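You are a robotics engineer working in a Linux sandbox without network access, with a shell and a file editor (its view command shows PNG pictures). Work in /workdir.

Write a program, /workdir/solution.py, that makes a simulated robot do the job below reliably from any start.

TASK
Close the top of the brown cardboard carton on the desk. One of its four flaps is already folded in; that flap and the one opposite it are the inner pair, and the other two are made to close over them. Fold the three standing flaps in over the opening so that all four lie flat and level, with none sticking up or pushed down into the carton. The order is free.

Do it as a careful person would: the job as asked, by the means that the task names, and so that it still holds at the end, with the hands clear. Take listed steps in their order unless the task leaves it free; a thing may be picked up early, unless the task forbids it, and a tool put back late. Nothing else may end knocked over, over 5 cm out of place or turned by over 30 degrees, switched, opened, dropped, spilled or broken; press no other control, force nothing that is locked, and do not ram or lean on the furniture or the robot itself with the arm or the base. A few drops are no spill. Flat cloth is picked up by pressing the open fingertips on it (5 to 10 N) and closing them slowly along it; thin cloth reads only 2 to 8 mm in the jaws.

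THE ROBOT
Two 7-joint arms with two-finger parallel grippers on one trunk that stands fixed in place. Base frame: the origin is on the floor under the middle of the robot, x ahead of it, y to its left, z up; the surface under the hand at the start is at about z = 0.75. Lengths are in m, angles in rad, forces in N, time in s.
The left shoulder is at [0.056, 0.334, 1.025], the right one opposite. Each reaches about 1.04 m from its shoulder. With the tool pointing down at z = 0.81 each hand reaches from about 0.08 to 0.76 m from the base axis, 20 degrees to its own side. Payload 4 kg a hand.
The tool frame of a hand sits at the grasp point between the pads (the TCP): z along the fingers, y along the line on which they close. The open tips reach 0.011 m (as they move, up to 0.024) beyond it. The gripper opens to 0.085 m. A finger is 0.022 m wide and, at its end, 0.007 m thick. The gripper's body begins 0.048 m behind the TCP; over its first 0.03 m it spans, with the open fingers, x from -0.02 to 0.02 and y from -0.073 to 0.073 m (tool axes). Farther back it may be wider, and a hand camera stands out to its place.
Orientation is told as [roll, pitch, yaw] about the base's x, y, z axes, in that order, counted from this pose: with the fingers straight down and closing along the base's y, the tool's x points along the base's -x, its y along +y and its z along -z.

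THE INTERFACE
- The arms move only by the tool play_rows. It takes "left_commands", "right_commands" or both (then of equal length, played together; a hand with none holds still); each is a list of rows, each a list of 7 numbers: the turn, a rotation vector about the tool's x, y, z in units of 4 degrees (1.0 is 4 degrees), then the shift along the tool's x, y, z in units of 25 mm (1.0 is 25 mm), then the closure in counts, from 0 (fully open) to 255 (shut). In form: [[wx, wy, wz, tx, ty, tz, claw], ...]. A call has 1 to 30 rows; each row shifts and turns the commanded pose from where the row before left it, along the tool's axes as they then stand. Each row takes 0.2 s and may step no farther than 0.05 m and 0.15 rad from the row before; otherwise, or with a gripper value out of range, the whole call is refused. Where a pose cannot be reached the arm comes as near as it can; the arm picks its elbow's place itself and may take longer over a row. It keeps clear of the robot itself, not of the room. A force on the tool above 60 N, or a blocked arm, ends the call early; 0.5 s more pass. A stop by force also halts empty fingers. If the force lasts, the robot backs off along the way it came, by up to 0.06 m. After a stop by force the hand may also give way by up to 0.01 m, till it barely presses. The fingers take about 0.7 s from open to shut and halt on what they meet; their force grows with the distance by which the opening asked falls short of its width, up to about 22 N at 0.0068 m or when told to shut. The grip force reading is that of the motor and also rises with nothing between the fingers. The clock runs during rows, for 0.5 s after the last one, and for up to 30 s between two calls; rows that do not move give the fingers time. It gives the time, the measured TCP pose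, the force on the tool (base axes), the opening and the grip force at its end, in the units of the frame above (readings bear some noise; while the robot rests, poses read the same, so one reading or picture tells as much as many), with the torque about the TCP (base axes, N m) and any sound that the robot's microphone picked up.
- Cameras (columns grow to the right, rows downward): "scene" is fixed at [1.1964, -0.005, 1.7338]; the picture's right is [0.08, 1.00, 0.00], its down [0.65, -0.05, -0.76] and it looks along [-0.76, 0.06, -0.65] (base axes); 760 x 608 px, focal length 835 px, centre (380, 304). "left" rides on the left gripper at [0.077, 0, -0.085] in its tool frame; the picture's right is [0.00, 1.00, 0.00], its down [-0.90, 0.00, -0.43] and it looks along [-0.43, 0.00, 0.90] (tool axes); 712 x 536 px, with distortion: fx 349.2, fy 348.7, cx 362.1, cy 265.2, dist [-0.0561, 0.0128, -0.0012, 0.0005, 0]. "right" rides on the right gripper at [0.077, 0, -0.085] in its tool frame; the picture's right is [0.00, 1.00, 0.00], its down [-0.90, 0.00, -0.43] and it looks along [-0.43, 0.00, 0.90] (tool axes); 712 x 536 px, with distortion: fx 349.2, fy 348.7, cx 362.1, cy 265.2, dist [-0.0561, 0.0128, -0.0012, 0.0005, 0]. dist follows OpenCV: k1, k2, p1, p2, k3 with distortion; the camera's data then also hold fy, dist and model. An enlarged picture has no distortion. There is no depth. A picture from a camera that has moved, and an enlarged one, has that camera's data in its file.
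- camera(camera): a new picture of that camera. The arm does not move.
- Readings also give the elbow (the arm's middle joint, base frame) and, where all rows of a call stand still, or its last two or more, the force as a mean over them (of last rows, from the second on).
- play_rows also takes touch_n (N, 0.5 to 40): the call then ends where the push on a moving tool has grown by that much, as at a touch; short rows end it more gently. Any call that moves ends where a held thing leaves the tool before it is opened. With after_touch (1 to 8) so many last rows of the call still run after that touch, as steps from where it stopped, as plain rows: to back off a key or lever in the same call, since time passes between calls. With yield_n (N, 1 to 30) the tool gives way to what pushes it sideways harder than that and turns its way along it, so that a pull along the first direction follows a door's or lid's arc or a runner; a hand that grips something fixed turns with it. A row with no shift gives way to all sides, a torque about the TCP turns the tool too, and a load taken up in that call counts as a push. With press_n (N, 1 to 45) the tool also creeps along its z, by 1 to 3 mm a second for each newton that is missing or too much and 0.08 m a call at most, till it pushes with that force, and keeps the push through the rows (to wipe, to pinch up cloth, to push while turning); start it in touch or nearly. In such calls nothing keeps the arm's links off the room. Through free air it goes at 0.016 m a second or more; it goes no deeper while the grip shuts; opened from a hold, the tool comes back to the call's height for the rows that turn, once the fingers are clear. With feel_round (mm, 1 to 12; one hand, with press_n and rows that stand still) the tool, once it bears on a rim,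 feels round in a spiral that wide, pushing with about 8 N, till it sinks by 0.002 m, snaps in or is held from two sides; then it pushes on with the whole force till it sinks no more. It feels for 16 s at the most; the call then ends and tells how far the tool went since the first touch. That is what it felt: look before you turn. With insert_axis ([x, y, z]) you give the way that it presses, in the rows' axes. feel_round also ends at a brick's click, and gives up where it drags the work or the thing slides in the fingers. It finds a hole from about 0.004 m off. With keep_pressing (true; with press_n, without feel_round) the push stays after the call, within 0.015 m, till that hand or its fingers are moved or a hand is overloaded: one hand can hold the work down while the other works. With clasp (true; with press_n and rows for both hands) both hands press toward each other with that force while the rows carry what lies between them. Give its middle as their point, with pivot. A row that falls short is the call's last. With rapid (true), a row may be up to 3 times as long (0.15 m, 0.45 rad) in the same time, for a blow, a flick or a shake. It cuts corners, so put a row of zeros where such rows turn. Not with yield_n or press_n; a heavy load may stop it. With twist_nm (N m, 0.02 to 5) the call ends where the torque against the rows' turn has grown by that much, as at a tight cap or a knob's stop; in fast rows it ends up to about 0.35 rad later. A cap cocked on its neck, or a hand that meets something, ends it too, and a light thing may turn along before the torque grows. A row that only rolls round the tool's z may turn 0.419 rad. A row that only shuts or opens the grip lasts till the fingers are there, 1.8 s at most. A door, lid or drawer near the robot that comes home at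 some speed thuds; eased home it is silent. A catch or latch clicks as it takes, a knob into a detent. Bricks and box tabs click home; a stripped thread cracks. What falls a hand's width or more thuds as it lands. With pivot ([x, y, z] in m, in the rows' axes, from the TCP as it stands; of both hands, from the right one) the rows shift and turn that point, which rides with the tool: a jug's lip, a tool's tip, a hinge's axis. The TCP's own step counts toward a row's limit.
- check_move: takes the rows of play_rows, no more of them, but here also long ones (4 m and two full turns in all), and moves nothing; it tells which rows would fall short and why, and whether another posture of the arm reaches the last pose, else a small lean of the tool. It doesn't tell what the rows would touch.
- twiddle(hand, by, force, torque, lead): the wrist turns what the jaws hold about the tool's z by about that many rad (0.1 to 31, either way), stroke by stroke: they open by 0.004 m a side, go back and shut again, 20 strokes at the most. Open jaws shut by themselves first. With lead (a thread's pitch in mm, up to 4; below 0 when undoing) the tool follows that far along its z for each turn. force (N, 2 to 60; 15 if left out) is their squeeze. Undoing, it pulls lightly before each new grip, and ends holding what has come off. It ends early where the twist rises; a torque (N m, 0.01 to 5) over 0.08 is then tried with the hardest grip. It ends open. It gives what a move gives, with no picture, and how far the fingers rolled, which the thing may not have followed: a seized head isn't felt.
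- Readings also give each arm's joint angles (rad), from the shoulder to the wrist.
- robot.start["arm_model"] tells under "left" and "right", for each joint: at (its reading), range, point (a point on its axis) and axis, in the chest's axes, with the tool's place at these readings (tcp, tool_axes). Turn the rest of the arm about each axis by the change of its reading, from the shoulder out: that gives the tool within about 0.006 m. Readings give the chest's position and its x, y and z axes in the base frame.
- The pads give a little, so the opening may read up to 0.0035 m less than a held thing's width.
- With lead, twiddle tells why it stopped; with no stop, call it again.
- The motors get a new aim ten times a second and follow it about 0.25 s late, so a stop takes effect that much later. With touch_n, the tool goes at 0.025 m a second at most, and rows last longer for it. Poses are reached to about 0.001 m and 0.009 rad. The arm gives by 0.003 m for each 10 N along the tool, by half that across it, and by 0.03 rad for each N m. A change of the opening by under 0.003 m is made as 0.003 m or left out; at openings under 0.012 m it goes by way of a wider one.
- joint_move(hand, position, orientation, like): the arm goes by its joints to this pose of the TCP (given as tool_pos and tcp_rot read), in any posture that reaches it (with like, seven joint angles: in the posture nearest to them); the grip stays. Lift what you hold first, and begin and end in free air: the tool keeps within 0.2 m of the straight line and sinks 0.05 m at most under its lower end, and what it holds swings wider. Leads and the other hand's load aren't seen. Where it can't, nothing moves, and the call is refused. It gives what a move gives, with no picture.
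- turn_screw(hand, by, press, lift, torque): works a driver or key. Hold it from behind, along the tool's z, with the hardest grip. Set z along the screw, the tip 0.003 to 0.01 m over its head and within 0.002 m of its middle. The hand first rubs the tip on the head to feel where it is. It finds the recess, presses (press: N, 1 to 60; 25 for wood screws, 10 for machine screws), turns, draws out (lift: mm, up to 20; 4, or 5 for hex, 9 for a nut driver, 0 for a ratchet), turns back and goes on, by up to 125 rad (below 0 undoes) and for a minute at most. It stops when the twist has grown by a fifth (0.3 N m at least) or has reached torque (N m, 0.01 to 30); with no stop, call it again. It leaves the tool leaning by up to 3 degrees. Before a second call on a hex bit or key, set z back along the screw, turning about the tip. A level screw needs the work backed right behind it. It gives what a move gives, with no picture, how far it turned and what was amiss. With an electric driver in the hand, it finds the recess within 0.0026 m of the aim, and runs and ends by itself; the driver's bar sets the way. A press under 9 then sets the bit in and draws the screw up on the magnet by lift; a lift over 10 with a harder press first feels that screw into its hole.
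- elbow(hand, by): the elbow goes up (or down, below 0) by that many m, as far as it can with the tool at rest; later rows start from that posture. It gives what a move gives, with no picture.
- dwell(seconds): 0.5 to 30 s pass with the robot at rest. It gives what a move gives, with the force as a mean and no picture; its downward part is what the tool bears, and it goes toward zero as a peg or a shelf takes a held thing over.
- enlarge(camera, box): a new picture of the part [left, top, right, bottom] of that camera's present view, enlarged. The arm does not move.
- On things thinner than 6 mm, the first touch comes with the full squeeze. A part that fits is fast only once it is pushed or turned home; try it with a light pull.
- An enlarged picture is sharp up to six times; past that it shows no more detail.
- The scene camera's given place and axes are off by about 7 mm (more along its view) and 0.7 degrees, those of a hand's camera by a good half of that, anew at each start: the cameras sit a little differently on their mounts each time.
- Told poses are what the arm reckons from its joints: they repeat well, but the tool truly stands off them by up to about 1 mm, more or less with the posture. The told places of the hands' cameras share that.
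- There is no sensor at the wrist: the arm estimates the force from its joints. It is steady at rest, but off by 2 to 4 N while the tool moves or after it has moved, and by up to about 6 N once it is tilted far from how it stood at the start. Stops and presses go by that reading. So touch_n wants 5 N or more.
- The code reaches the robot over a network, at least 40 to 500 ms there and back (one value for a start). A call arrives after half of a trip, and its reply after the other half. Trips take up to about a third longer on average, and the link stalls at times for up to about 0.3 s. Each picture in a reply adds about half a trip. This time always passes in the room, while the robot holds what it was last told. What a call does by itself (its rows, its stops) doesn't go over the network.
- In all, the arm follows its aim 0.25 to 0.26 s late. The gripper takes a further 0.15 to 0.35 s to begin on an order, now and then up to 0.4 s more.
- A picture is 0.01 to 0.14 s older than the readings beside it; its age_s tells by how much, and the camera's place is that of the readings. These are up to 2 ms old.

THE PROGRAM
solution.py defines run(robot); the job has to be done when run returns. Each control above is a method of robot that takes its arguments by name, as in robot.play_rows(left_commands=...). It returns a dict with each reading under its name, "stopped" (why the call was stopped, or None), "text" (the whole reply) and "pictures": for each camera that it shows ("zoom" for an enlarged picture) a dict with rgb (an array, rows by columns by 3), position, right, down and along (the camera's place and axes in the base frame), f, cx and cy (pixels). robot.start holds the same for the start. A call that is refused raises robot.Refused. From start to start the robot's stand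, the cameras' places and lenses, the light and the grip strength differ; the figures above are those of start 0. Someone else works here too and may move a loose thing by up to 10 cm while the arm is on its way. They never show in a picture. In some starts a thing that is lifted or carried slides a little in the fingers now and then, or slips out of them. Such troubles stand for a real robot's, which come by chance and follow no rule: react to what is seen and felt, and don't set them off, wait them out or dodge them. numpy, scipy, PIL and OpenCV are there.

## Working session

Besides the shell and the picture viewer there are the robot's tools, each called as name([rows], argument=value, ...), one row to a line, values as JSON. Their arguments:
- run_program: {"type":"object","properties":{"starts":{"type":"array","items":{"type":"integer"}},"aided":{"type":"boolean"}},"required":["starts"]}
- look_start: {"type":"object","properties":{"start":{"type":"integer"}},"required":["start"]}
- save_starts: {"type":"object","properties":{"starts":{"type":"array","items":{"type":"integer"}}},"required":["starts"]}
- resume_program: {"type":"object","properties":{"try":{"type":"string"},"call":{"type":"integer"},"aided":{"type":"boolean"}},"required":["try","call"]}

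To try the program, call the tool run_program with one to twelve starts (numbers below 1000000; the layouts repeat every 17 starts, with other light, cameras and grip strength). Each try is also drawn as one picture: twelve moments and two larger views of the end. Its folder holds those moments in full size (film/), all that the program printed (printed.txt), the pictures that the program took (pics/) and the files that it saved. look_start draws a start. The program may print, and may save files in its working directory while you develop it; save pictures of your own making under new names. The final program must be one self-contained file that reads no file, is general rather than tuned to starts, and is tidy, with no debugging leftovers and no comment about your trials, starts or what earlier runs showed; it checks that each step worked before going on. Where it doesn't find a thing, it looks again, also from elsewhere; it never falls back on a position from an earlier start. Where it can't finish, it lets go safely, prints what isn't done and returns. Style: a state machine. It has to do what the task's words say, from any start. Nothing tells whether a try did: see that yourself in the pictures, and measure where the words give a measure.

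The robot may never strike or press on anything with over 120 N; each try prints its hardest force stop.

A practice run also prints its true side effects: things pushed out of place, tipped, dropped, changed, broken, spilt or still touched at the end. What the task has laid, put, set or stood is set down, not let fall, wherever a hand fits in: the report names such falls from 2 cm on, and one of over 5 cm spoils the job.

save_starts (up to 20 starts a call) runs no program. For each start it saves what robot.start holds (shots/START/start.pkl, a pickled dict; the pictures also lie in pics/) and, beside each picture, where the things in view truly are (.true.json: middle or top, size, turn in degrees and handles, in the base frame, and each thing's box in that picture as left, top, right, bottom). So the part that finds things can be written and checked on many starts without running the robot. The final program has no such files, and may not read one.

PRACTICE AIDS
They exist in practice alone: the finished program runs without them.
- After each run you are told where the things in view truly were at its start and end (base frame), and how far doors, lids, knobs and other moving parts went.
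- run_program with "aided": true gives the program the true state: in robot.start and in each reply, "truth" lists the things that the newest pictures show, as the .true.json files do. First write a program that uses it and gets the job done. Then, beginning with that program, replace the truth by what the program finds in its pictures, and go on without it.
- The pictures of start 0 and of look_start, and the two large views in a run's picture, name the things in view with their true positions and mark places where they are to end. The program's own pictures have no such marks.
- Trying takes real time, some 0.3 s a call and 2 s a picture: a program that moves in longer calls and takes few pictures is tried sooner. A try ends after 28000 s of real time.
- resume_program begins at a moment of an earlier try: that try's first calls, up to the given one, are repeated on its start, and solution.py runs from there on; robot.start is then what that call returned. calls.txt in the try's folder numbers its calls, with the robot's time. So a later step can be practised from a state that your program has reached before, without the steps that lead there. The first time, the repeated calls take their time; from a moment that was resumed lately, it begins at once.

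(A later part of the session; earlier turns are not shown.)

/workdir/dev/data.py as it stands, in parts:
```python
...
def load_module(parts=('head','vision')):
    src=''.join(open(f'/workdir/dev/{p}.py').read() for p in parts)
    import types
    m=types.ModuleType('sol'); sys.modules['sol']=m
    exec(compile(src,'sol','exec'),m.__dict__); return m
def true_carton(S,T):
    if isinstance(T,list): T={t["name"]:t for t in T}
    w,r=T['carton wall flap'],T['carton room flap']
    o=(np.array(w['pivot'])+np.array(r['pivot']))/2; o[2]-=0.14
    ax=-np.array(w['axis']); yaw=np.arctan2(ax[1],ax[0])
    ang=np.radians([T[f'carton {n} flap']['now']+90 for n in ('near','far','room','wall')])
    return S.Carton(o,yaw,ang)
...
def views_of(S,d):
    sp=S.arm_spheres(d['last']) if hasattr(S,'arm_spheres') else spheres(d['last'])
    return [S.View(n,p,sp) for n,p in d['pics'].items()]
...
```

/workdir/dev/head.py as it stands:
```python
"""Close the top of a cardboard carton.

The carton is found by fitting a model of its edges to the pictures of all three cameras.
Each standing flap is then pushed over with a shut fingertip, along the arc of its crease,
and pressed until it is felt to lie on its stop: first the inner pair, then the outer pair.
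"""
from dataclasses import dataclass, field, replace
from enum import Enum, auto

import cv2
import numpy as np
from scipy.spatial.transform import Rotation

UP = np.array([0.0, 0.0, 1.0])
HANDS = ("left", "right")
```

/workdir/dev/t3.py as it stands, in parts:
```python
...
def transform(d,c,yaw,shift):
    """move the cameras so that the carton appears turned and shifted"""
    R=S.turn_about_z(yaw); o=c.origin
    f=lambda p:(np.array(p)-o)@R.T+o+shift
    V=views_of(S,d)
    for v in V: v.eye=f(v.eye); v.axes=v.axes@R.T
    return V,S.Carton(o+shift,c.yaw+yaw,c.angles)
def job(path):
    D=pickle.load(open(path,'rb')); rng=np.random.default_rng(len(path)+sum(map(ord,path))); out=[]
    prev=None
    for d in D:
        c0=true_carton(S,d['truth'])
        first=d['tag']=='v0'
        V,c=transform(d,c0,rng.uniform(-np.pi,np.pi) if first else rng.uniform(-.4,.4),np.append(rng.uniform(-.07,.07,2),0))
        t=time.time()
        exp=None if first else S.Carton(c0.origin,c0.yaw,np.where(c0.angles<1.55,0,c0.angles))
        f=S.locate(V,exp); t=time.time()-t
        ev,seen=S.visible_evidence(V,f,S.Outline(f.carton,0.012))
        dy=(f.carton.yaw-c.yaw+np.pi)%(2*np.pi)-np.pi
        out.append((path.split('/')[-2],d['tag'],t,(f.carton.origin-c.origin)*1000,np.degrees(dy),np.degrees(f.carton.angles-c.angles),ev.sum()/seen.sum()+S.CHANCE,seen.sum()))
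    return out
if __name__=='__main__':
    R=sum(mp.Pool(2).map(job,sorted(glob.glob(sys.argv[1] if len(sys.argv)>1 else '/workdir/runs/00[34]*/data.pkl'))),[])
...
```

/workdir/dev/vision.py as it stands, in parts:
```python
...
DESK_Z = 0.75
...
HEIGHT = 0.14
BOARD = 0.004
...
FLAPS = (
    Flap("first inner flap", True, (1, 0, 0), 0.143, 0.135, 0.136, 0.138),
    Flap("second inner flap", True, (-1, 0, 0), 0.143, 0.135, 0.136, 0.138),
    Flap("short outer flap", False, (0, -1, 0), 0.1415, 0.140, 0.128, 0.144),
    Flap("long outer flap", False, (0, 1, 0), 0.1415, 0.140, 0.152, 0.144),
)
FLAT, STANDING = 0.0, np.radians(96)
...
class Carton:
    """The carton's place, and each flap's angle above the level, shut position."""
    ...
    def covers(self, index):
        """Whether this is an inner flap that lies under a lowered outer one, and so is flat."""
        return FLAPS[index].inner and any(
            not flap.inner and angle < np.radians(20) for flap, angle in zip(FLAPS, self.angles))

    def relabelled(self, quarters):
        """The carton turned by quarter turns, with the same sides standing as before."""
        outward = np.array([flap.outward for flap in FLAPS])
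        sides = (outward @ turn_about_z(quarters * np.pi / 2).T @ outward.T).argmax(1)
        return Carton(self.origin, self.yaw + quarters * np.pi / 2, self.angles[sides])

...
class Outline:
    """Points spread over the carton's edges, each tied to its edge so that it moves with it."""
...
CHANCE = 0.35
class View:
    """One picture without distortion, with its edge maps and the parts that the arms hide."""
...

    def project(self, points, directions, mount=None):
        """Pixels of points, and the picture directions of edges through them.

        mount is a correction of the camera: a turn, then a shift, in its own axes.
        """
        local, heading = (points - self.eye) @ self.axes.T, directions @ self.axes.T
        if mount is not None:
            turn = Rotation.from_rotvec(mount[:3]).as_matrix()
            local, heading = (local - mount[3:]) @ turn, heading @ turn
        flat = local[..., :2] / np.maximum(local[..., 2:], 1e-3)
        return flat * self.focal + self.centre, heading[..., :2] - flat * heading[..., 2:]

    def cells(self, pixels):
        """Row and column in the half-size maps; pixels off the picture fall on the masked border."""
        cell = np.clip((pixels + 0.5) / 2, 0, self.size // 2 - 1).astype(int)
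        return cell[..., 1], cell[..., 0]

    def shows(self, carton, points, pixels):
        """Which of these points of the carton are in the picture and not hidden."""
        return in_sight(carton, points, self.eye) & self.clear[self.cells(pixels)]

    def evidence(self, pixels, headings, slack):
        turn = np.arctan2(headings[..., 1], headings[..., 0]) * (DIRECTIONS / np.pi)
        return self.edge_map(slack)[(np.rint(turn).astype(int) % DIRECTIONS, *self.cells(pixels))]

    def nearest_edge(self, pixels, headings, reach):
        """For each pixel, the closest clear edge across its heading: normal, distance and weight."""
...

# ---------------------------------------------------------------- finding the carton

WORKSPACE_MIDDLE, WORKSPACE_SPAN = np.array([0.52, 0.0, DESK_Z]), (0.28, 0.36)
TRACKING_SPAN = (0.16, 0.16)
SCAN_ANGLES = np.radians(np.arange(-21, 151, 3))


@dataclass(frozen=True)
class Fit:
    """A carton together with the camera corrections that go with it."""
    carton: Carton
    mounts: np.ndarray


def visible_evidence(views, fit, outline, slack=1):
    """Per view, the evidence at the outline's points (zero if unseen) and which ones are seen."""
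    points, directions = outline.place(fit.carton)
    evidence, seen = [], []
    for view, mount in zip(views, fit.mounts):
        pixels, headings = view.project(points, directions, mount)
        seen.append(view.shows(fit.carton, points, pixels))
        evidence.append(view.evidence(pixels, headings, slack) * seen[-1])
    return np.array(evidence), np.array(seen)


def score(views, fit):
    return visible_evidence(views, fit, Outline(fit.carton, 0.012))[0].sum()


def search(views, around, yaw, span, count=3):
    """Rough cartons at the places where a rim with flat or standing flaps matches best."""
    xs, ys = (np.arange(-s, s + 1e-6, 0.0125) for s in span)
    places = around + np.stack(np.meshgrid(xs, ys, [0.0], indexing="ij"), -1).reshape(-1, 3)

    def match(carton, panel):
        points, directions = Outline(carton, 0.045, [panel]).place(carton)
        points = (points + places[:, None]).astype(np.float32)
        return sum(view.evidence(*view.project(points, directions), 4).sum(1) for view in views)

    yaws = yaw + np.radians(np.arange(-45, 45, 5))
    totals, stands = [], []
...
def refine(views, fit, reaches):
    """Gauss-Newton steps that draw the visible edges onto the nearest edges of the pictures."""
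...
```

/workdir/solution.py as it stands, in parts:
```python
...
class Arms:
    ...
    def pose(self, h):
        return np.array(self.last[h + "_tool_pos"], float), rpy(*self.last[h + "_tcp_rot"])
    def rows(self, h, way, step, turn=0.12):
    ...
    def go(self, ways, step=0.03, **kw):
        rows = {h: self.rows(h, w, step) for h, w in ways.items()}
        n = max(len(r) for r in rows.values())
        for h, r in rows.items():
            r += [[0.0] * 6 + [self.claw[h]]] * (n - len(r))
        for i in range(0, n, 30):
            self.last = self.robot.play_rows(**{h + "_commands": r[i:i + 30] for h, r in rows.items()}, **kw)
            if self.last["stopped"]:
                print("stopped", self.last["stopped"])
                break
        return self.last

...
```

```bash
cd /workdir/dev; export OMP_NUM_THREADS=1 OPENBLAS_NUM_THREADS=1; time python3 t3.py '/workdir/runs/004*/data.pkl' | tail -50
```

```text
004_start10 hover_far [-1.9  1.8  0.2] 0.5 [ 0.3 -0.7 -4.9  0.5] 0.73 448
004_start10 hover_room [-10.5  -0.1  -0.9] 0.0 [ 0.4  0.8  2.3 -0.9] 0.71 323
004_start10 hover_wall [-3.8 -3.8 -2.1] -0.1 [  0.    0.    1.7 -92.8] 0.84 276
004_start10 part_wall [ 6.8 -4.8 -3.7] 0.0 [  0.    0.    1.6 -75.8] 0.67 686
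004_start11 part_far [-4.7  9.7  0.6] -0.0 [ 0.2 -0.6  0.1 -0.6] 0.73 851
004_start11 hover_room [ 7.7 14.3 -0.2] 0.0 [ 1.7  1.2  0.6 -0.9] 0.66 353
004_start11 part_room [-8.8  4.3 -0.1] -0.2 [0.1 0.4 1.7 1.1] 0.65 794
004_start11 after_room [-7.7 -0.7 -1.1] 0.1 [  0.   -0.    1.7 -94.5] 0.68 638
004_start11 hover_wall [-11.4   2.3  -1.3] -0.1 [ -0.    0.   -1.4 -92.7] 0.76 264
004_start11 part_wall [-8.4  1.7 -0.2] 0.2 [-0.   0.   0.3 -0. ] 0.66 593
004_start11 after_wall [-7.2 -1.7  0.9] -0.0 [-0.   0.   0.6  0.5] 0.81 599
004_start13 part_room [  6.1 -12.9  -7.1] -0.0 [  0.    0.   -7.6 -94.6] 0.63 700
004_start13 after_room [ 0.9 -2.9 -5.9] 0.1 [  0.    0.    1.6 -94.7] 0.86 646
004_start13 hover_wall [ 1.6 -1.2 -4.2] -0.3 [ -0.   -0.    1.5 -93. ] 0.83 244
004_start2 hover_far [ 0.7 -8.  -0.7] -0.2 [ 1.4 -0.5 -2.7  0.7] 0.70 404
004_start2 part_far [-2.7 -4.3 -1.8] 0.2 [-3.  -2.7 -1.7  0.8] 0.77 842
004_start3 after_room [-2.1 -1.6 -1.6] 0.0 [ -0.    0.    1.3 -94.9] 0.85 646
004_start4 hover_far [-7.8 -3.7  0.9] 0.2 [-0.9 -0.1 -1.  -0.5] 0.82 413
004_start4 hover_room [-2.9 -8.4  0.8] 0.1 [ 1.4  1.  -2.7  1.3] 0.85 339
004_start4 after_room [-4.6 -4.8 -2.6] 0.2 [  0.    0.    1.7 -94.5] 0.86 667
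004_start4 hover_wall [ 0.1 -2.  -4. ] 0.3 [ -0.    0.    1.7 -92.6] 0.89 246
004_start5 part_far [-1.2 -2.1 -2.5] -0.0 [ 1.8  0.6 -3.1  0.4] 0.84 864
004_start6 v0 [ 7.2 -0.3 -3. ] -1.0 [-0.8  0.4 -0.6  2.4] 0.70 830
004_start6 hover_far [-3.   2.8 -0.8] -0.0 [-5.7 -0.2  0.1  1.1] 0.75 408
004_start6 part_room [-3.7 -0.2  2.3] 0.0 [ 0.8 96.1  0.6  0.8] 0.77 863
004_start6 hover_wall [0.  0.2 0.8] -0.3 [ -0.   -0.    1.4 -94.9] 0.84 287
004_start7 v0 [-1.4  1.2 -4.6] -0.4 [ 2.1 -1.1 -2.5  4.2] 0.74 959
004_start7 after_room [ 0.9 -4.  -0.5] 0.0 [  0.    0.    1.2 -94.6] 0.88 713
004_start7 hover_wall [ 1.  -1.3 -1.6] -0.4 [ -0.   -0.    1.4 -93.3] 0.85 319
004_start8 after_room [ 2.9 -0.8 -3.2] 0.2 [  0.    0.    1.6 -94.4] 0.88 662
004_start8 hover_wall [-1.2 -3.4 -3.4] 0.7 [  0.    0.    0.9 -92.5] 0.83 242
004_start9 after_room [ 0.4 -2.3 -2. ] 0.1 [  0.    0.    1.3 -94.4] 0.85 705
004_start9 hover_wall [ 3.4  0.1 -4.6] 0.0 [  0.   -0.    1.4 -92.7] 0.83 292
110 time 2.1223162325945766 5.465606451034546
pos med [-0.1 -1.7 -1.2] std [3.5 3.2 2.1] ang med [0.  0.  0.  0.4] [ 0.9  9.1  1.6 33.8]
quality [63. 68. 83. 90.] seen [242.  289.2 669.  959. ]
real	2m19.906s
user	4m15.417s
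sys	0m1.761s
```

```bash
cd /workdir/dev; cat > t4.py <<'EOF'
from data import *
cv2.setNumThreads(1)
S=load_module()
np.set_printoptions(precision=1)
for s in (11,10,6,13):
    D=pickle.load(open(f'/workdir/runs/004_start{s}/data.pkl','rb'))
    for d in D[0::3]+[D[4]]:
        V=views_of(S,d); c=true_carton(S,d['truth'])
        f=S.refine(V,S.Fit(c,np.zeros((len(V),6))),(14,12,10,8,8,6,6,4,4,3,3,3))
        ev,seen=S.visible_evidence(V,f,S.Outline(f.carton,0.012))
        print(s,d['tag'],(f.carton.origin-c.origin)*1000,np.degrees(f.carton.angles-c.angles),np.round((ev.sum(1)/seen.sum(1)+S.CHANCE)*100),np.round(f.mounts.ravel()*1000).astype(int))
EOF
export OMP_NUM_THREADS=1 OPENBLAS_NUM_THREADS=1; python3 t4.py
```

```text
11 v0 [ 0.5  1.1 -1.5] [0.3 1.3 0.2 0.7] [81. 78. 38.] [-6  4  1 -1  4  1  3 -1 -1  0 -3 -3 -3 -5 -7  1  6  6]
11 after_far [-2.   0.3 -0.9] [ 0.3  0.4 -1.6  0.3] [84. 85. 47.] [-3  3  0  0  3  2  6 -1 -1  0 -3 -2 -8 -5 -8 -3 -1 -2]
11 after_room [-1.7 -0.4 -0.4] [0.  0.  1.6 0.9] [88. 82. 28.] [-4  3  0  0  3  2  6 -1 -1  0 -3 -2 -5 -2 -9 -1  2  1]
11 after_wall [-1.7  0.6  0.8] [ 0.  -0.  -0.9  0.5] [88. 85. 30.] [-5  3  0  0  3  1  6  0  1  0 -3 -2 -8  3 -9  2  4  0]
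11 hover_room [ 4.3  1.2 -0.1] [ 0.9 -7.6 -1.1 -3. ] [77. 38.] [ 0 -1  1  0  0 -1 -9 -3 -6  1  3  2]
10 v0 [ 0.2 -0.4 -0.6] [ 0.4  0.6 -0.6 -0.8] [79. 80. 84.] [ -3   5   1   1   1   0   1  -3  -1   0  -1  -2  -3   9 -12  -2   5  -1]
10 after_far [-0.2 -2.2 -1.4] [ 0.5  1.  -0.7 -0.7] [83. 87. 86.] [-2  4  1  1  1  1  4 -4 -2 -1  0 -2 -8  7 -9 -1  2 -1]
10 after_room [-0.  -1.9 -1. ] [ 0.   0.   1.  -0.6] [86. 88. 82.] [ -2   5   2   2   1   1   4  -3   0  -2   0  -2 -10   5  -6   3   1   1]
10 after_wall [ 0.1 -1.2 -0.4] [ 0.  -0.   0.4  0.7] [89. 91. 89.] [-2  5  2  2  1  2  3 -2  0 -2 -1 -3 -8  5 -8  3  2 -1]
10 hover_room [ 2.1 -0.9 -2.2] [ 1.1  0.8 -1.7 -0.7] [87. 87.] [ 0 -4 -1 -1  0 -1 -9  6 -4  4  3  2]
6 v0 [-1.8  1.2  2.9] [ 0.1 -1.1 -1.2 -0.3] [78. 81. 79.] [-5  2  4  1 -1  0  1  1  0 -1  1  1 10 -5  3  0 -4  2]
6 after_far [-2.5 -0.6  3. ] [ 0.8  1.3 -1.8  0.9] [84. 86. 86.] [-2  2  3  0  0  1  0 -1 -3  0  1  0 10 -2  2 -2 -4  7]
6 after_room [-2.8 -0.7  3.1] [-0.   0.   1.7  1.1] [86. 81. 88.] [-2  2  3  1  0  1  0 -1 -2  0  0  1 10 -5  3 -1 -5  2]
6 after_wall [-2.5  0.7  4. ] [-0.  -0.  -1.2  0.8] [86. 85. 83.] [-2  2  4  1  0  0  0  1 -1  0  0  1  9 -5  3 -1 -3  3]
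6 hover_room [-1.4  2.3  1.5] [ 0.3  0.1  0.4 -0.9] [92. 85.] [ 0 -2 -2  1  0  1  8  1  5 -3 -5  0]
13 v0 [ 2.   0.5 -3.8] [ 0.2  0.7 -1.6 -0.5] [77. 81. 80.] [-1  0 -2  2  1  0 -3  7  5 -1  2 -3  6 -2  4  0  6 13]
13 after_far [ 1.  -1.4 -2.9] [ 0.7  1.3 -2.7 -0.1] [78. 85. 89.] [-1  0 -1  2  0  1 -2  7  4 -1  3 -4  4 -1  2 -1  4 17]
13 after_room [ 2.1 -3.1 -4.4] [-0.   0.   1.  -0.2] [85. 85. 88.] [-1 -2 -2  0  0  0 -2  2  2  1  3 -3  2  0 -2 -5  4 13]
13 after_wall [ 2.  -1.8 -4.3] [-0.   0.   2.6  0.5] [88. 83. 91.] [ 0  0 -2  0  1 -1 -2  3  3  1  2 -2  0 -2  4  0  3 11]
13 hover_room [-0.4 -1.3  1.5] [-0.1  0.2 -0.7  0.3] [73. 89.] [-1  4  3  0  2 -1  5 -3  2  1  1 12]
```

```bash
cd /workdir/dev; python3 - <<'EOF'
s=open('vision.py').read()
s=s[:s.index("# ---------------------------------------------------------------- finding the carton")]
s=s.replace("angle < np.radians(20) for","angle < np.radians(60) for")
s=s.replace('''    def project(self, points, directions, mount=None):''','''    def project(self, points, directions, mount):''')
s=s.replace('''        local, heading = (points - self.eye) @ self.axes.T, directions @ self.axes.T
        if mount is not None:
            turn = Rotation.from_rotvec(mount[:3]).as_matrix()
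            local, heading = (local - mount[3:]) @ turn, heading @ turn
''','''        axes = self.axes.T @ Rotation.from_rotvec(mount[:3]).as_matrix()
        local, heading = (points - self.eye - mount[3:] @ self.axes) @ axes, directions @ axes
''')
s+='''# ---------------------------------------------------------------- finding the carton

WORKSPACE_MIDDLE, WORKSPACE_SPAN = np.array([0.52, 0.0, DESK_Z]), (0.28, 0.36)
TRACKING_SPAN = (0.15, 0.15)
SCAN_ANGLES = np.radians(np.arange(-21, 151, 3))


@dataclass(frozen=True)
class Fit:
    """A carton together with the corrections of the cameras' mounts, one row for each view."""
    carton: Carton
    mounts: np.ndarray

    def with_angle(self, index, angle):
        return replace(self, carton=self.carton.with_angle(index, angle))


def visible_parts(views, fit, outline):
    """For each view, the pixels and headings of those points of the outline that it shows."""
    points, directions = outline.place(fit.carton)
    for view, mount in zip(views, fit.mounts):
        pixels, headings = view.project(points, directions, mount)
        seen = view.shows(fit.carton, points, pixels)
        yield view, pixels[seen], headings[seen]


def edge_evidence(views, fit):
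    """The evidence at every visible point of the carton's edges, over all views."""
    parts = visible_parts(views, fit, Outline(fit.carton, 0.012))
    return np.concatenate([view.evidence(pixels, headings, 1) for view, pixels, headings in parts])


def search(views, mounts, around, yaw, span, count):
    """Rough cartons at the places where a rim with flat or standing flaps matches best."""
    xs, ys = (np.arange(-s, s + 1e-6, 0.0125) for s in span)
    places = around + np.stack(np.meshgrid(xs, ys, [0.0], indexing="ij"), -1).reshape(-1, 3)

    def match(carton, panel):
        points, directions = Outline(carton, 0.045, [panel]).place(carton)
        return sum(view.evidence(*view.project(points + places[:, None], directions, mount), 4).sum(1)
                   for view, mount in zip(views, mounts))

    yaws = yaw + np.radians(np.arange(-45, 45, 5))
    totals, stands = [], []
    for turn in yaws:
        shut, upright = (Carton(np.zeros(3), turn, np.full(4, angle)) for angle in (FLAT, STANDING))
        flaps = np.array([[match(carton, side) for side in range(4)] for carton in (shut, upright)])
        totals.append(flaps.max(0).sum(0) + sum(match(shut, 4 + side) for side in range(4)))
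        stands.append(flaps.argmax(0))
    totals, found = np.array(totals), []
    for _ in range(count):
        turn, place = np.unravel_index(totals.argmax(), totals.shape)
        found.append(Carton(places[place], yaws[turn], np.where(stands[turn][:, place], STANDING, FLAT)))
        near = np.linalg.norm(places - places[place], axis=1) < 0.02
        totals[np.ix_(np.abs(yaws - yaws[turn]) < 0.1, near)] = -np.inf
    return found


def align(views, fit, slack):
    """Pan and tilt each camera so that the whole outline falls best on its picture's edges."""
    mounts = fit.mounts.copy()
    for mount, (view, pixels, headings) in zip(mounts, visible_parts(views, fit, Outline(fit.carton, 0.015))):
        spread = view.focal[0] * view.doubt[0] + 4
        steps = 2 * np.arange(-round(1.5 * spread), round(1.5 * spread) + 1)
        shifts = np.stack(np.meshgrid(steps, steps), -1).reshape(-1, 2)
        scores = view.evidence(pixels + shifts[:, None], headings, slack).sum(1)
        right, down = shifts[(scores - ((shifts / spread) ** 2).sum(1)).argmax()] / view.focal
        mount[:2] += down, -right
    return replace(fit, mounts=mounts)


def scan_flaps(views, fit):
    """Set each flap to the angle that best explains edges which the rest of the carton does not."""
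    for index in reversed(range(len(FLAPS))):
        if fit.carton.covers(index):
            fit = fit.with_angle(index, FLAT)
            continue
        spare = {}
        rest = Outline(fit.carton, 0.003, [panel for panel in range(8) if panel != index])
        for view, pixels, _ in visible_parts(views, fit, rest):
            taken = np.zeros(view.clear.shape, np.uint8)
            taken[view.cells(pixels)] = 1
            spare[view] = cv2.dilate(taken, np.ones((5, 5), np.uint8)) == 0
        outline = Outline(fit.carton, 0.012, [index])
        tries = [fit] + [fit.with_angle(index, angle) for angle in SCAN_ANGLES]
        scores = np.array([sum(view.evidence(pixels, headings, 1)[spare[view][view.cells(pixels)]].sum()
                               for view, pixels, headings in visible_parts(views, one, outline))
                           for one in tries])
        if scores.max() > max(scores[0], -np.inf) + 6:
            fit = tries[scores.argmax()]
    return fit


def refine(views, fit, reaches):
    """Gauss-Newton steps that draw the visible edges onto the nearest edges of the pictures."""
    outline = Outline(fit.carton, 0.012)

    def unpack(x):
        return Fit(Carton(x[:3], x[3], x[4:8]), x[8:].reshape(-1, 6))

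    x = np.concatenate([fit.carton.origin, [fit.carton.yaw], fit.carton.angles, fit.mounts.ravel()])
    prior = np.concatenate([x[:2], [DESK_Z], x[3:8], np.zeros(fit.mounts.size)])
    play = [1e-3 if fit.carton.covers(index) else 0.1 for index in range(len(FLAPS))]
    doubt = np.concatenate([[0.1, 0.1, 0.005, 0.5], play, *(view.doubt for view in views)])
    for reach in reaches:
        fit = unpack(x)
        points, directions = outline.place(fit.carton)
        moved = [outline.place(unpack(x + step).carton)[0] for step in np.eye(len(x))[:8] * 1e-5]
        rows, gaps = [np.diag(1 / doubt)], [(prior - x) / doubt]
        for k, (view, mount) in enumerate(zip(views, fit.mounts)):
            pixels, headings = view.project(points, directions, mount)
            normal, distance, weight = view.nearest_edge(pixels, headings, reach)
            weight = weight * view.shows(fit.carton, points, pixels)
            weight = np.sqrt(weight / (1 + (3 * distance / reach) ** 2)) / (2.0 + reach / 3)
            shifted = [view.project(p, directions, mount)[0] for p in moved]
            shifted += [view.project(points, directions, mount + step)[0] for step in np.eye(6) * 1e-5]
            slopes = np.zeros((len(points), len(x)))
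            slopes[:, np.r_[0:8, 8 + 6 * k:14 + 6 * k]] = ((shifted - pixels) * normal).sum(2).T / 1e-5
            rows.append(slopes * weight[:, None])
            gaps.append(distance * weight)
        x = x + np.linalg.lstsq(np.vstack(rows), np.concatenate(gaps), rcond=None)[0]
    return unpack(x)


def best_fit(views, mounts, cartons):
    """Of several rough cartons, the one that matches best once it is fitted."""
    fits = [refine(views, align(views, Fit(carton, mounts), 3), (12, 10, 8, 6, 4)) for carton in cartons]
    return max(fits, key=lambda fit: edge_evidence(views, fit).sum())


def locate(views, expected=None):
    """Fit the carton to the views: anywhere before the robot, or around an expected fit."""
    if expected is None:
        mounts = np.zeros((len(views), 6))
        fit = best_fit(views, mounts, search(views, mounts, WORKSPACE_MIDDLE, 0.0, WORKSPACE_SPAN, 4))
        fit = best_fit(views, fit.mounts, [fit.carton.relabelled(quarters) for quarters in (0, 1, 2, -1)])
    else:
        before = expected.carton
        found = search(views, expected.mounts, before.origin, before.yaw, TRACKING_SPAN, 2)
        fit = best_fit(views, expected.mounts, [before] + [replace(one, angles=before.angles) for one in found])
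    for _ in range(2):
        fit = refine(views, align(views, scan_flaps(views, fit), 1), (8, 6, 4, 3, 3))
    return fit
'''
s=s.replace("max(scores[0], -np.inf) + 6","scores[0] + 6")
open('vision.py','w').write(s)
t=open('t3.py').read()
t=t.replace("    prev=None\n","    M={}; yaw0=rng.uniform(-np.pi,np.pi)\n")
t=t.replace("exp=None if first else S.Carton(c0.origin,c0.yaw,np.where(c0.angles<1.55,0,c0.angles))","exp=None if first else S.Fit(S.Carton(c0.origin,c0.yaw,np.where(c0.angles<1.55,0,c0.angles)),np.array([M[n] for n in d['pics']]))")
t=t.replace("        ev,seen=S.visible_evidence(V,f,S.Outline(f.carton,0.012))\n","        ev=S.edge_evidence(V,f); M.update(zip(d['pics'],f.mounts))\n")
t=t.replace("ev.sum()/seen.sum()+S.CHANCE,seen.sum()","ev.mean()+S.CHANCE,len(ev)")
open('t3.py','w').write(t)
EOF
export OMP_NUM_THREADS=1 OPENBLAS_NUM_THREADS=1; time python3 t3.py '/workdir/runs/004*/data.pkl' | tail -40
```

```text
004_start13 v0 [-3.6 -3.2 -7.2] -0.2 [-0.6  1.7 -0.1  2. ] 0.77 805
004_start4 hover_far [-7.2 -6.4  0.3] 0.3 [-1.  -0.1 -0.9  0.5] 0.82 414
004_start4 hover_room [-3.2 -8.2  0.6] 0.2 [1.4 1.  1.8 1.1] 0.87 273
110 time 2.2743186712265016 6.07563853263855
pos med [-0.4 -1.9 -1.1] std [2.4 2.5 2. ] ang med [0.  0.  0.3 0.6] [0.5 0.6 1.2 0.7]
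quality [76. 79. 84. 92.] seen [273.  295.4 713.5 904. ]
real	2m31.018s
user	4m33.771s
sys	0m2.061s
```

```bash
cd /workdir/dev; sed -i 's/\[0.1, 0.1, 0.005, 0.5\]/[0.1, 0.1, 0.003, 0.5]/' vision.py; cat > motion.py <<'EOF'


# ---------------------------------------------------------------- the arms

TOOL_DOWN = np.diag([-1.0, 1.0, -1.0])
OPEN, SHUT = 0, 255
TURN_UNIT, SHIFT_UNIT, ROWS_PER_CALL = np.radians(4), 0.025, 30
TIP_REACH, TIP_HALF_SIZE = 0.0235, np.array([0.011, 0.007])
WRIST_LENGTH, UPRIGHT_REACH, MOST_LEAN = 0.31, 0.58, np.radians(30)
TRAVEL_Z = DESK_Z + HEIGHT + max(flap.length for flap in FLAPS) + TIP_REACH + 0.045

# Spheres (y, z, radius) in the tool's axes that enclose the shut gripper and the wrist.
HAND_SPHERES = np.array(
    [(0, 0.012, 0.016), (0, -0.01, 0.02), (0, -0.03, 0.026)]
    + [(side * y, z, 0.024) for side in (-1, 1) for y, z in ((0.02, -0.045), (0.04, -0.065), (0.055, -0.09))]
    + [(0, z, 0.055) for z in np.arange(-0.11, -0.32, -0.04)])


def tool_axes(roll_pitch_yaw):
    return Rotation.from_euler("xyz", roll_pitch_yaw).as_matrix() @ TOOL_DOWN


class Arms:
    """Moves the hands along straight lines between poses, each a (position, axes) pair."""

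    def __init__(self, robot):
        self.robot, self.reading = robot, robot.start
        chest, axes = np.array(robot.start["chest position"]), np.array(robot.start["chest axes"])
        self.shoulders = {hand: chest + robot.start["arm_model"][hand]["point"][1] @ axes for hand in HANDS}

    def pose(self, hand):
        return np.array(self.reading[hand + "_tool_pos"]), tool_axes(self.reading[hand + "_tcp_rot"])

    def is_at(self, hand, position, tolerance=0.008):
        return np.linalg.norm(self.pose(hand)[0] - position) < tolerance

    def tip_height(self, hand):
        """The height of the lowest corner of the shut fingertips."""
        position, axes = self.pose(hand)
        return position[2] + TIP_REACH * axes[2, 2] - np.abs(axes[2, :2]) @ TIP_HALF_SIZE

    def spheres(self):
        """Spheres (x, y, z, radius) that cover both hands and forearms."""
        spheres = []
        for hand in HANDS:
            position, axes = self.pose(hand)
            spheres.append(np.column_stack([position + HAND_SPHERES[:, :2] @ axes[:, 1:].T, HAND_SPHERES[:, 2]]))
            forearm = np.linspace(position - WRIST_LENGTH * axes[:, 2], self.reading[hand + "_elbow"], 8)
            spheres.append(np.column_stack([forearm, np.full(8, 0.06)]))
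        return np.vstack(spheres)

    def _steps(self, hand, path, step):
        position, axes = self.pose(hand)
        steps = []
        for goal, goal_axes in path:
            turn = Rotation.from_matrix(axes.T @ goal_axes).as_rotvec()
            count = max(1, int(np.ceil(max(np.linalg.norm(goal - position) / step, np.linalg.norm(turn) / 0.1))))
            for _ in range(count):
                shift = axes.T @ (goal - position) / count
                steps.append([*(turn / count / TURN_UNIT).tolist(), *(shift / SHIFT_UNIT).tolist()])
                axes = axes @ Rotation.from_rotvec(turn / count).as_matrix()
            position = goal
        return steps

    def move(self, paths, step=0.03, claw=SHUT, **guard):
        """Follow a path with each hand that has one. Returns why the arms stopped short, or None."""
        steps = {hand: self._steps(hand, path, step) for hand, path in paths.items()}
        length = max(len(own) for own in steps.values())
        rows = {hand: [row + [claw] for row in own + [[0.0] * 6] * (length - len(own))]
                for hand, own in steps.items()}
        for first in range(0, length, ROWS_PER_CALL):
            commands = {hand + "_commands": own[first:first + ROWS_PER_CALL] for hand, own in rows.items()}
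            self.reading = self.robot.play_rows(**commands, **guard)
            if self.reading["stopped"]:
                return self.reading["stopped"]
        return None

    def way_up(self, hand):
        """The path straight up to the height that clears the standing flaps; empty from there on."""
        position, axes = self.pose(hand)
        return [(np.append(position[:2], TRAVEL_Z), axes)] if position[2] < TRAVEL_Z - 0.005 else []

    def travel(self, goals):
        """Bring hands to poses above the flaps, rising first. Returns whether they all arrived."""
        for _ in range(2):
            if self.move({hand: self.way_up(hand) + [goal] for hand, goal in goals.items()}):
                return False
            if all(self.is_at(hand, goal[0]) for hand, goal in goals.items()):
                return True
        return False


def lookouts(middle):
    """A pose for each hand from which its camera overlooks a carton at this place."""
    poses = {}
    for hand, side in zip(HANDS, (1, -1)):
        ahead = np.clip(middle[0] - 0.11, 0.28, 0.44)
        aside = side * np.clip(side * middle[1] + 0.19, 0.10, 0.42)
        poses[hand] = np.array([ahead, aside, DESK_Z + 0.54]), tool_axes([-side * 0.15, -0.12, 0.0])
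    return poses


class Stroke:
    """The poses by which a shut fingertip comes down outside a flap and pushes it over."""

    EDGE_MARGIN, CLEARANCE, LAST_ANGLE, OVERTRAVEL = 0.028, 0.03, np.radians(8), 0.012

    def __init__(self, carton, index, shoulders):
        self.index = index
        flap = FLAPS[index]
        crease, outward = carton.crease(index)
        sideways = outward[1] if abs(outward[1]) > 0.7 else crease[1]
        self.hand = "left" if sideways > 0 else "right"
        self.level = crease[2] + BOARD / 2

        def on_flap(angle, radius):
            return crease + radius * (UP * np.sin(angle) - outward * np.cos(angle))

        # The stroke begins outside the upright flap at least, so it catches the flap at any lesser angle.
        first_angle = max(carton.angles[index], np.pi / 2)
        radius = flap.length - self.EDGE_MARGIN
        outside = on_flap(first_angle, flap.length) + self.CLEARANCE * outward - self.EDGE_MARGIN * UP
        landing = on_flap(FLAT, radius)
        self.axes = self._leaning_axes(shoulders[self.hand], [outside, landing])

        self.entry = self._touching(outside, outward)
        self.hover = np.append(self.entry[0][:2], TRAVEL_Z), self.axes
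        self.arc = [self._touching(on_flap(angle, radius), UP * np.cos(angle) + outward * np.sin(angle))
                    for angle in np.linspace(first_angle, self.LAST_ANGLE, 14)]
        self.press = self._touching(landing - self.OVERTRAVEL * UP, UP)

    @staticmethod
    def _leaning_axes(shoulder, points):
        """Fingers down, tilted away from the shoulder as far as the most distant point requires."""
        away = max(((point - shoulder) * (1, 1, 0) for point in points), key=np.linalg.norm)
        distance = np.linalg.norm(away)
        lean = np.arcsin(np.clip((distance - UPRIGHT_REACH) / WRIST_LENGTH, 0.0, np.sin(MOST_LEAN)))
        return Rotation.from_rotvec(lean * np.cross(away / distance, UP)).as_matrix() @ TOOL_DOWN

    def _touching(self, point, normal):
        """The pose in which the fingertips rest on the board whose middle plane is given."""
        standoff = BOARD / 2 + np.abs(normal @ self.axes[:, :2]) @ TIP_HALF_SIZE
        return point + standoff * normal - TIP_REACH * self.axes[:, 2], self.axes


# ---------------------------------------------------------------- the job

LEAST_MATCH, LEAST_POINTS = 0.68, 250
FLAT_TOLERANCE, LEVEL_TOLERANCE, AIM_TOLERANCE = np.radians(5), 0.01, 0.015
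GUARD_N, PRESS_N = 10, 7
MOST_STROKES, MOST_APPROACHES = 4, 20
LOOK_SHIFTS = np.array([(0, 0), (-0.12, 0), (0, 0.15), (0, -0.15), (-0.12, 0.1), (-0.12, -0.1)])


class State(Enum):
    SURVEY = auto()
    CHOOSE = auto()
    APPROACH = auto()
    AIM = auto()
    LOWER = auto()
    FOLD = auto()
    PRESS = auto()
    FINISH = auto()
    END = auto()


class CartonCloser:
    """The state machine: each state is a method that returns the next state."""

    def __init__(self, robot):
        self.robot, self.arms = robot, Arms(robot)
        self.fit = None
        self.stroke = None
        self.to_press = set()
        self.strokes = [0] * len(FLAPS)
        self.approaches = 0
        self.failed_looks = 0
        self.trouble = None

    def run(self):
        state = State.SURVEY
        while state is not State.END:
            try:
                state = getattr(self, state.name.lower())()
            except self.robot.Refused as refusal:
                self.trouble = f"the robot refused a call ({refusal})"
                state = State.END if state is State.FINISH else State.FINISH
        self.report()

    def look(self, anywhere=False):
        """Fit the carton to new pictures. Returns whether the fit is good enough to act on."""
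        spheres = self.arms.spheres()
        views = [View(name, self.robot.camera(camera=name)["pictures"][name], spheres)
                 for name in ("scene", *HANDS)]
        fit = locate(views, None if anywhere else self.fit)
        evidence = edge_evidence(views, fit)
        if len(evidence) < LEAST_POINTS or evidence.mean() + CHANCE < LEAST_MATCH:
            return False
        if self.fit is None:
            folded = min((i for i, flap in enumerate(FLAPS) if flap.inner), key=lambda i: fit.carton.angles[i])
            self.to_press = set(range(len(FLAPS))) - {folded}
        self.fit = fit
        return True

    def open_flaps(self):
        """The flaps not yet felt on their stops or not seen to lie level, the inner ones first."""
        return [index for index, angle in enumerate(self.fit.carton.angles)
                if index in self.to_press or abs(angle - FLAT) > FLAT_TOLERANCE]

    def next_flap(self):
        """The flap to work on, or None. No outer flap is closed onto an inner one that sticks up."""
        for index in self.open_flaps():
            if self.strokes[index] < MOST_STROKES:
                return index
            if FLAPS[index].inner and self.fit.carton.angles[index] > 2 * FLAT_TOLERANCE:
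                break
        return None

    def survey(self):
        """Lift both hands and find the carton; after a miss, look more widely from elsewhere."""
        middle = WORKSPACE_MIDDLE if self.fit is None else self.fit.carton.origin
        self.arms.travel(lookouts(middle[:2] + LOOK_SHIFTS[self.failed_looks]))
        if self.look(anywhere=self.failed_looks > 0):
            self.failed_looks = 0
            return State.CHOOSE
        self.failed_looks += 1
        if self.failed_looks < len(LOOK_SHIFTS):
            return State.SURVEY
        self.trouble = "the carton could not be found"
        return State.FINISH

    def choose(self):
        index = self.next_flap()
        if index is None or self.approaches >= MOST_APPROACHES:
            return State.FINISH
        self.stroke = Stroke(self.fit.carton, index, self.arms.shoulders)
        return State.APPROACH

    def approach(self):
        """Bring the working hand over the outside of the flap while the other one watches."""
        self.approaches += 1
        self.arms.travel({**lookouts(self.fit.carton.origin), self.stroke.hand: self.stroke.hover})
        if self.arms.is_at(self.stroke.hand, self.stroke.hover[0]):
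            return State.AIM
        self.strokes[self.stroke.index] += 1
        return self.setback("the hand did not get there")

    def aim(self):
        """Look once more just before touching, since the carton may have been moved."""
        if not self.look():
            return self.setback("the carton was lost from sight")
        fresh = Stroke(self.fit.carton, self.stroke.index, self.arms.shoulders)
        if self.next_flap() != fresh.index or not self.arms.is_at(fresh.hand, fresh.hover[0], AIM_TOLERANCE):
            return State.CHOOSE
        self.stroke = fresh
        return State.LOWER

    def lower(self):
        self.strokes[self.stroke.index] += 1
        if self.follow([self.stroke.hover, self.stroke.entry]):
            return State.FOLD
        return self.setback("the fingers met something on the way down")

    def fold(self):
        if self.follow(self.stroke.arc):
            return State.PRESS
        return self.setback("the push was stopped early")

    def press(self):
        """Press the flap onto its stop, and check that the stop is at the height of the rim."""
        stroke = self.stroke
        if not self.arms.move({stroke.hand: [stroke.press]}, step=0.002, touch_n=PRESS_N):
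            return self.setback("no stop was felt")
        if abs(self.arms.tip_height(stroke.hand) - stroke.level) > LEVEL_TOLERANCE:
            return self.setback("the stop was not at the height of the rim")
        self.to_press.discard(stroke.index)
        self.fit = self.fit.with_angle(stroke.index, FLAT)
        return State.SURVEY

    def finish(self):
        """Leave both hands open and well above the carton."""
        middle = WORKSPACE_MIDDLE if self.fit is None else self.fit.carton.origin
        self.arms.travel(lookouts(middle))
        self.arms.move({hand: [self.arms.pose(hand)] for hand in HANDS}, claw=OPEN)
        return State.END

    def follow(self, path):
        """Move the working hand slowly, stopping at a touch. Returns whether it reached the end."""
        hand = self.stroke.hand
        return not self.arms.move({hand: path}, step=0.015, touch_n=GUARD_N) and self.arms.is_at(hand, path[-1][0])

    def setback(self, reason):
        print(f"{FLAPS[self.stroke.index].name}: {reason}; looking again.")
        return State.SURVEY

    def report(self):
        if self.trouble:
            print(f"Stopped: {self.trouble}.")
        if self.fit is None:
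            print("Not done: no flap has been folded.")
        elif self.open_flaps():
            print("Not done: not flat are the " + ", the ".join(FLAPS[i].name for i in self.open_flaps()) + ".")
        elif self.trouble:
            print("All flaps were pressed flat, but the end could not be checked.")
        else:
            print("Done: all four flaps lie flat.")


def run(robot):
    CartonCloser(robot).run()
EOF
sed -i 's/from dataclasses import dataclass, field, replace/from dataclasses import dataclass, replace/' head.py
cat head.py vision.py motion.py > ../solution.py
cat > t5.py <<'EOF'
from t3 import *
def job(path):
    D=pickle.load(open(path,'rb')); rng=np.random.default_rng(sum(map(ord,path))); out=[]
    for d in D[0::3]:
        c0=true_carton(S,d['truth'])
        a=rng.uniform(0,6.3); r=rng.uniform(0.22,0.45)
        V,c=transform(d,c0,rng.uniform(-.2,.2),r*np.array([np.cos(a),np.sin(a),0]))
        f=S.locate(V,S.Fit(c0,np.zeros((3,6)))); ev=S.edge_evidence(V,f)
        out.append((round(float(ev.mean()+S.CHANCE),2),len(ev),int(np.linalg.norm(f.carton.origin-c.origin)*1000)))
    return out
if __name__=='__main__':
    print(sorted(sum(mp.Pool(2).map(job,sorted(glob.glob('/workdir/runs/004*/data.pkl'))),[])))
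EOF
export OMP_NUM_THREADS=1 OPENBLAS_NUM_THREADS=1; time python3 t5.py 2>&1 | tail -8
```

```text
[(0.23, 470, 359), (0.25, 541, 368), (0.27, 501, 321), (0.28, 275, 470), (0.29, 461, 326), (0.29, 527, 297), (0.3, 287, 454), (0.3, 543, 292), (0.3, 544, 290), (0.3, 663, 282), (0.31, 416, 196), (0.31, 542, 297), (0.31, 657, 302), (0.33, 295, 462), (0.33, 363, 581), (0.33, 458, 195), (0.34, 475, 302), (0.34, 610, 284), (0.34, 648, 296), (0.35, 463, 366), (0.35, 707, 285), (0.36, 602, 299), (0.36, 658, 142), (0.37, 488, 328), (0.38, 417, 305), (0.38, 738, 284), (0.4, 256, 395), (0.41, 415, 292), (0.41, 446, 297), (0.41, 513, 121), (0.42, 490, 150), (0.45, 525, 77), (0.46, 409, 290), (0.47, 638, 152), (0.48, 564, 149), (0.48, 715, 155), (0.49, 548, 154), (0.49, 565, 108), (0.5, 680, 136), (0.51, 634, 85), (0.52, 589, 152), (0.52, 604, 155), (0.54, 577, 153), (0.65, 941, 5)]
real	0m52.042s
user	1m34.332s
sys	0m1.748s
```

run_program(starts=[12])

```text
start 12: the program ran to its end; ended at 101 s after 39 calls; force stops 0; side effects: none; picture: runs/005_start12/film.png
truly, at the start (base frame, m): carton far flap middle [0.395, 0.05, 0.952], turned to 10.0 degrees (shut -90.0, open 72.0); carton wall flap middle [0.55, 0.196, 0.966], turned to 3.0 degrees (shut -90.0, open 3.0); carton room flap middle [0.55, -0.103, 0.953], turned to 10.0 degrees (shut -90.0, open 128.0); carton near flap middle [0.625, 0.05, 0.885], turned to -90.0 degrees (shut -90.0, open 104.0)
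truly, at the end (base frame, m): carton far flap middle [0.475, 0.05, 0.885], turned to -90.0 degrees (shut -90.0, open 72.0); carton wall flap middle [0.55, 0.115, 0.89], turned to -90.0 degrees (shut -90.0, open 3.0); carton room flap middle [0.55, -0.028, 0.89], turned to -90.0 degrees (shut -90.0, open 128.0)
truly, parts that move: carton far flap turns from -90 (shut) to 72 (open) degrees: 10 at the start, -90 to 10 on the way, -90 at the end; carton wall flap turns from -90 (shut) to 3 (open) degrees: 3 at the start, -90 to 3 on the way, -90 at the end; carton room flap turns from -90 (shut) to 128 (open) degrees: 10 at the start, -90 to 10 on the way, -90 at the end; carton near flap turns from -90 (shut) to 104 (open) degrees: -90 at the start, -90 to -90 on the way, -90 at the end
Done: all four flaps lie flat.
```

View /workdir/runs/005_start12/film.png

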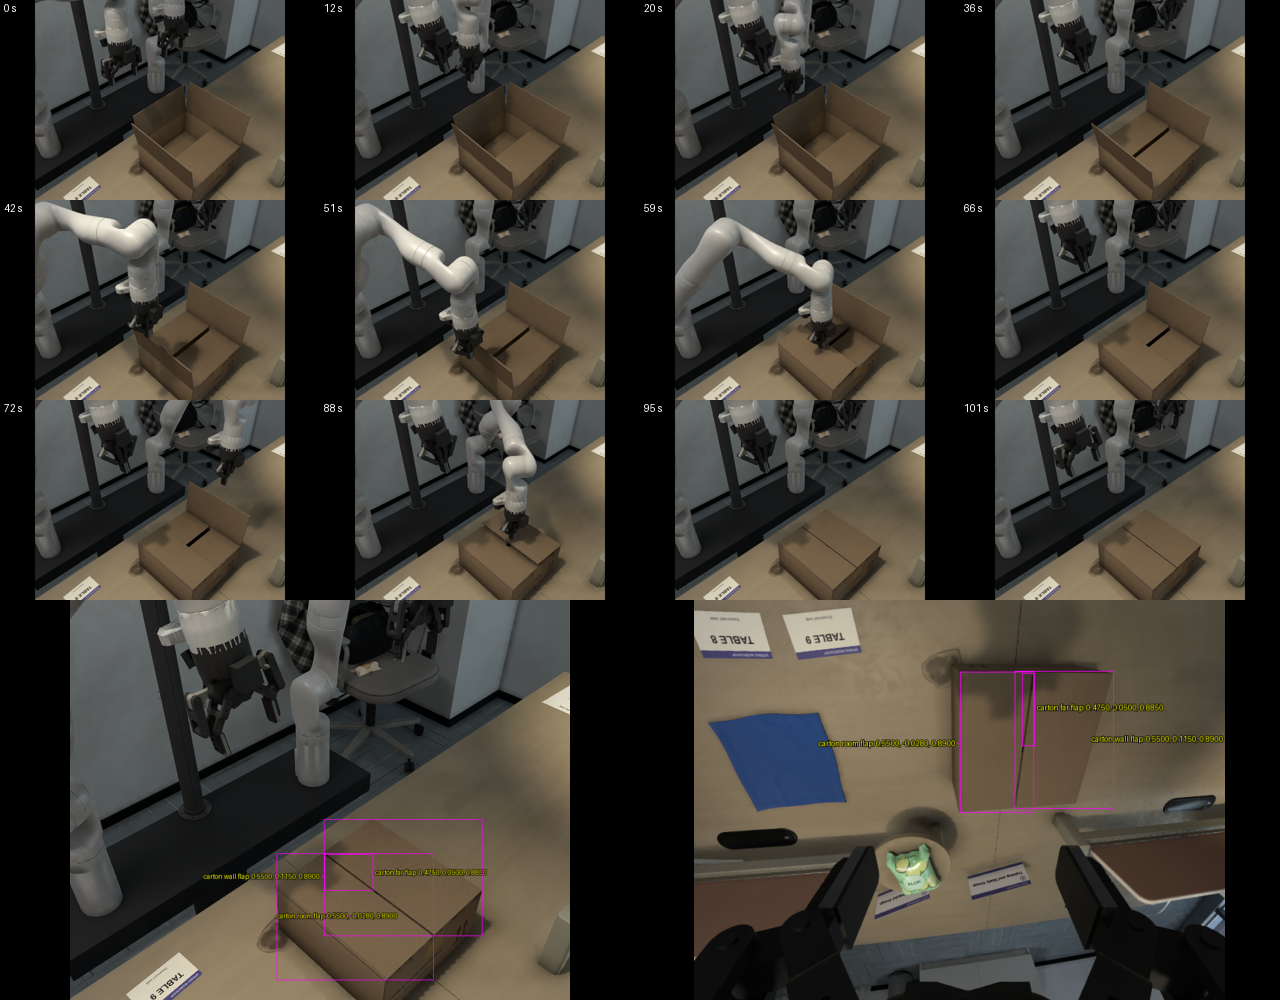

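```bash
cd /workdir/dev; sed -i 's/LEAST_MATCH, LEAST_POINTS = 0.68, 250/LEAST_MATCH, LEAST_POINTS = 0.62, 250/' motion.py; cat > harness.py <<'EOF'


# ======== development harness
import pickle
np.set_printoptions(precision=0, suppress=True)
class Tested(CartonCloser):
    def __init__(self, robot, plan):
        super().__init__(robot); self.T = {}; self.plan = plan; self.count = {}; self.log = []; self.data = []
        self.note(robot.start)
        cam = robot.camera
        def camera(**kw):
            r = cam(**kw); self.note(r); self.pics[kw["camera"]] = dict(r["pictures"][kw["camera"]]); return r
        robot.camera = camera
    def note(self, r):
        for t in r.get("truth") or []: self.T[t["name"]] = t
    def true(self):
        T = self.T; w, r = T['carton wall flap'], T['carton room flap']
        o = (np.array(w['pivot']) + np.array(r['pivot'])) / 2; o[2] -= 0.14
        ax = -np.array(w['axis'])
        return Carton(o, np.arctan2(ax[1], ax[0]), np.radians([T[f'carton {n} flap']['now'] + 90 for n in ('near', 'far', 'room', 'wall')]))
    def look(self, anywhere=False):
        self.pics = {}
        ok = super().look(anywhere)
        c = self.true()
        self.data.append({"tag": "v0" if not self.data else "x", "pics": self.pics, "truth": dict(self.T), "last": {k: v for k, v in self.arms.reading.items() if k != "pictures"}})
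        if ok:
            f = self.fit.carton
            self.log.append([*np.abs(f.origin - c.origin) * 1000, abs(np.degrees(f.yaw - c.yaw)), *np.abs(np.degrees(f.angles - c.angles))])
        else: print("look failed")
        return ok
    def shove(self, side, dist, off):
        self.pics = {}
        saved = {h: self.arms.pose(h) for h in HANDS}
        c = self.true(); A = self.arms
        crease, out = c.crease(side); along = np.cross(UP, out)
        p = crease + along * off; p[2] = 0.80
        hand = "left" if p[1] > 0 else "right"
        axes = Rotation.from_rotvec(0.8 * np.cross(-out, UP)).as_matrix() @ TOOL_DOWN
        tcp = lambda q: (q - TIP_REACH * axes[:, 2], axes)
        pre = p + out * 0.07
        A.travel(lookouts(c.origin))
        A.move({hand: [tcp(np.append(pre[:2], 1.13)), tcp(pre)]})
        A.move({hand: [tcp(p - out * dist)]}, step=0.008)
        A.move({hand: [tcp(p - out * (dist - 0.07)), tcp(np.append((p - out * (dist - 0.07))[:2], 1.13))]})
        A.travel(lookouts(c.origin))
        A.travel(saved)
        self.note(self.robot.camera(camera="scene")); d = self.true()
        print("SHOVED", (d.origin - c.origin) * 1000, round(np.degrees(d.yaw - c.yaw)), np.degrees(d.angles))
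    def hook(self, name):
        self.count[name] = self.count.get(name, 0) + 1
        if (name, self.count[name]) in self.plan: self.shove(*self.plan[name, self.count[name]])
    def survey(self): self.hook("survey"); return super().survey()
    def aim(self): self.hook("aim"); return super().aim()
    def lower(self): self.hook("lower"); return super().lower()
    def press(self):
        s = super().press(); self.felt = getattr(self, "felt", []) + [round((self.arms.tip_height(self.stroke.hand) - self.stroke.level) * 1000, 1)]; return s

PLANS = [
    {("survey", 1): (1, 0.10, 0.0)},
    {("aim", 1): (2, 0.10, 0.0)},
    {("aim", 2): (3, 0.09, -0.06)},
    {("lower", 1): (1, 0.07, 0.07)},
    {("lower", 2): (3, 0.045, 0.0)},
    {("lower", 3): (2, 0.09, 0.03)},
]
def run(robot):
    key = {0.3525: 0, 0.4005: 1, 0.4055: 2, 0.3434: 3, 0.3939: 4, 0.4377: 5}.get(robot.start["left_tool_pos"][0])
    m = Tested(robot, PLANS[key] if key is not None else {})
    m.run()
    c = m.true()
    print("max err", np.max(m.log, 0), "felt", m.felt, "strokes", m.strokes, "end", c.origin * 1000, round(np.degrees(c.yaw)), np.degrees(c.angles))
    pickle.dump(m.data, open("data.pkl", "wb"))
EOF
cat head.py vision.py motion.py harness.py > ../solution.py
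```

```text
(no output)
```

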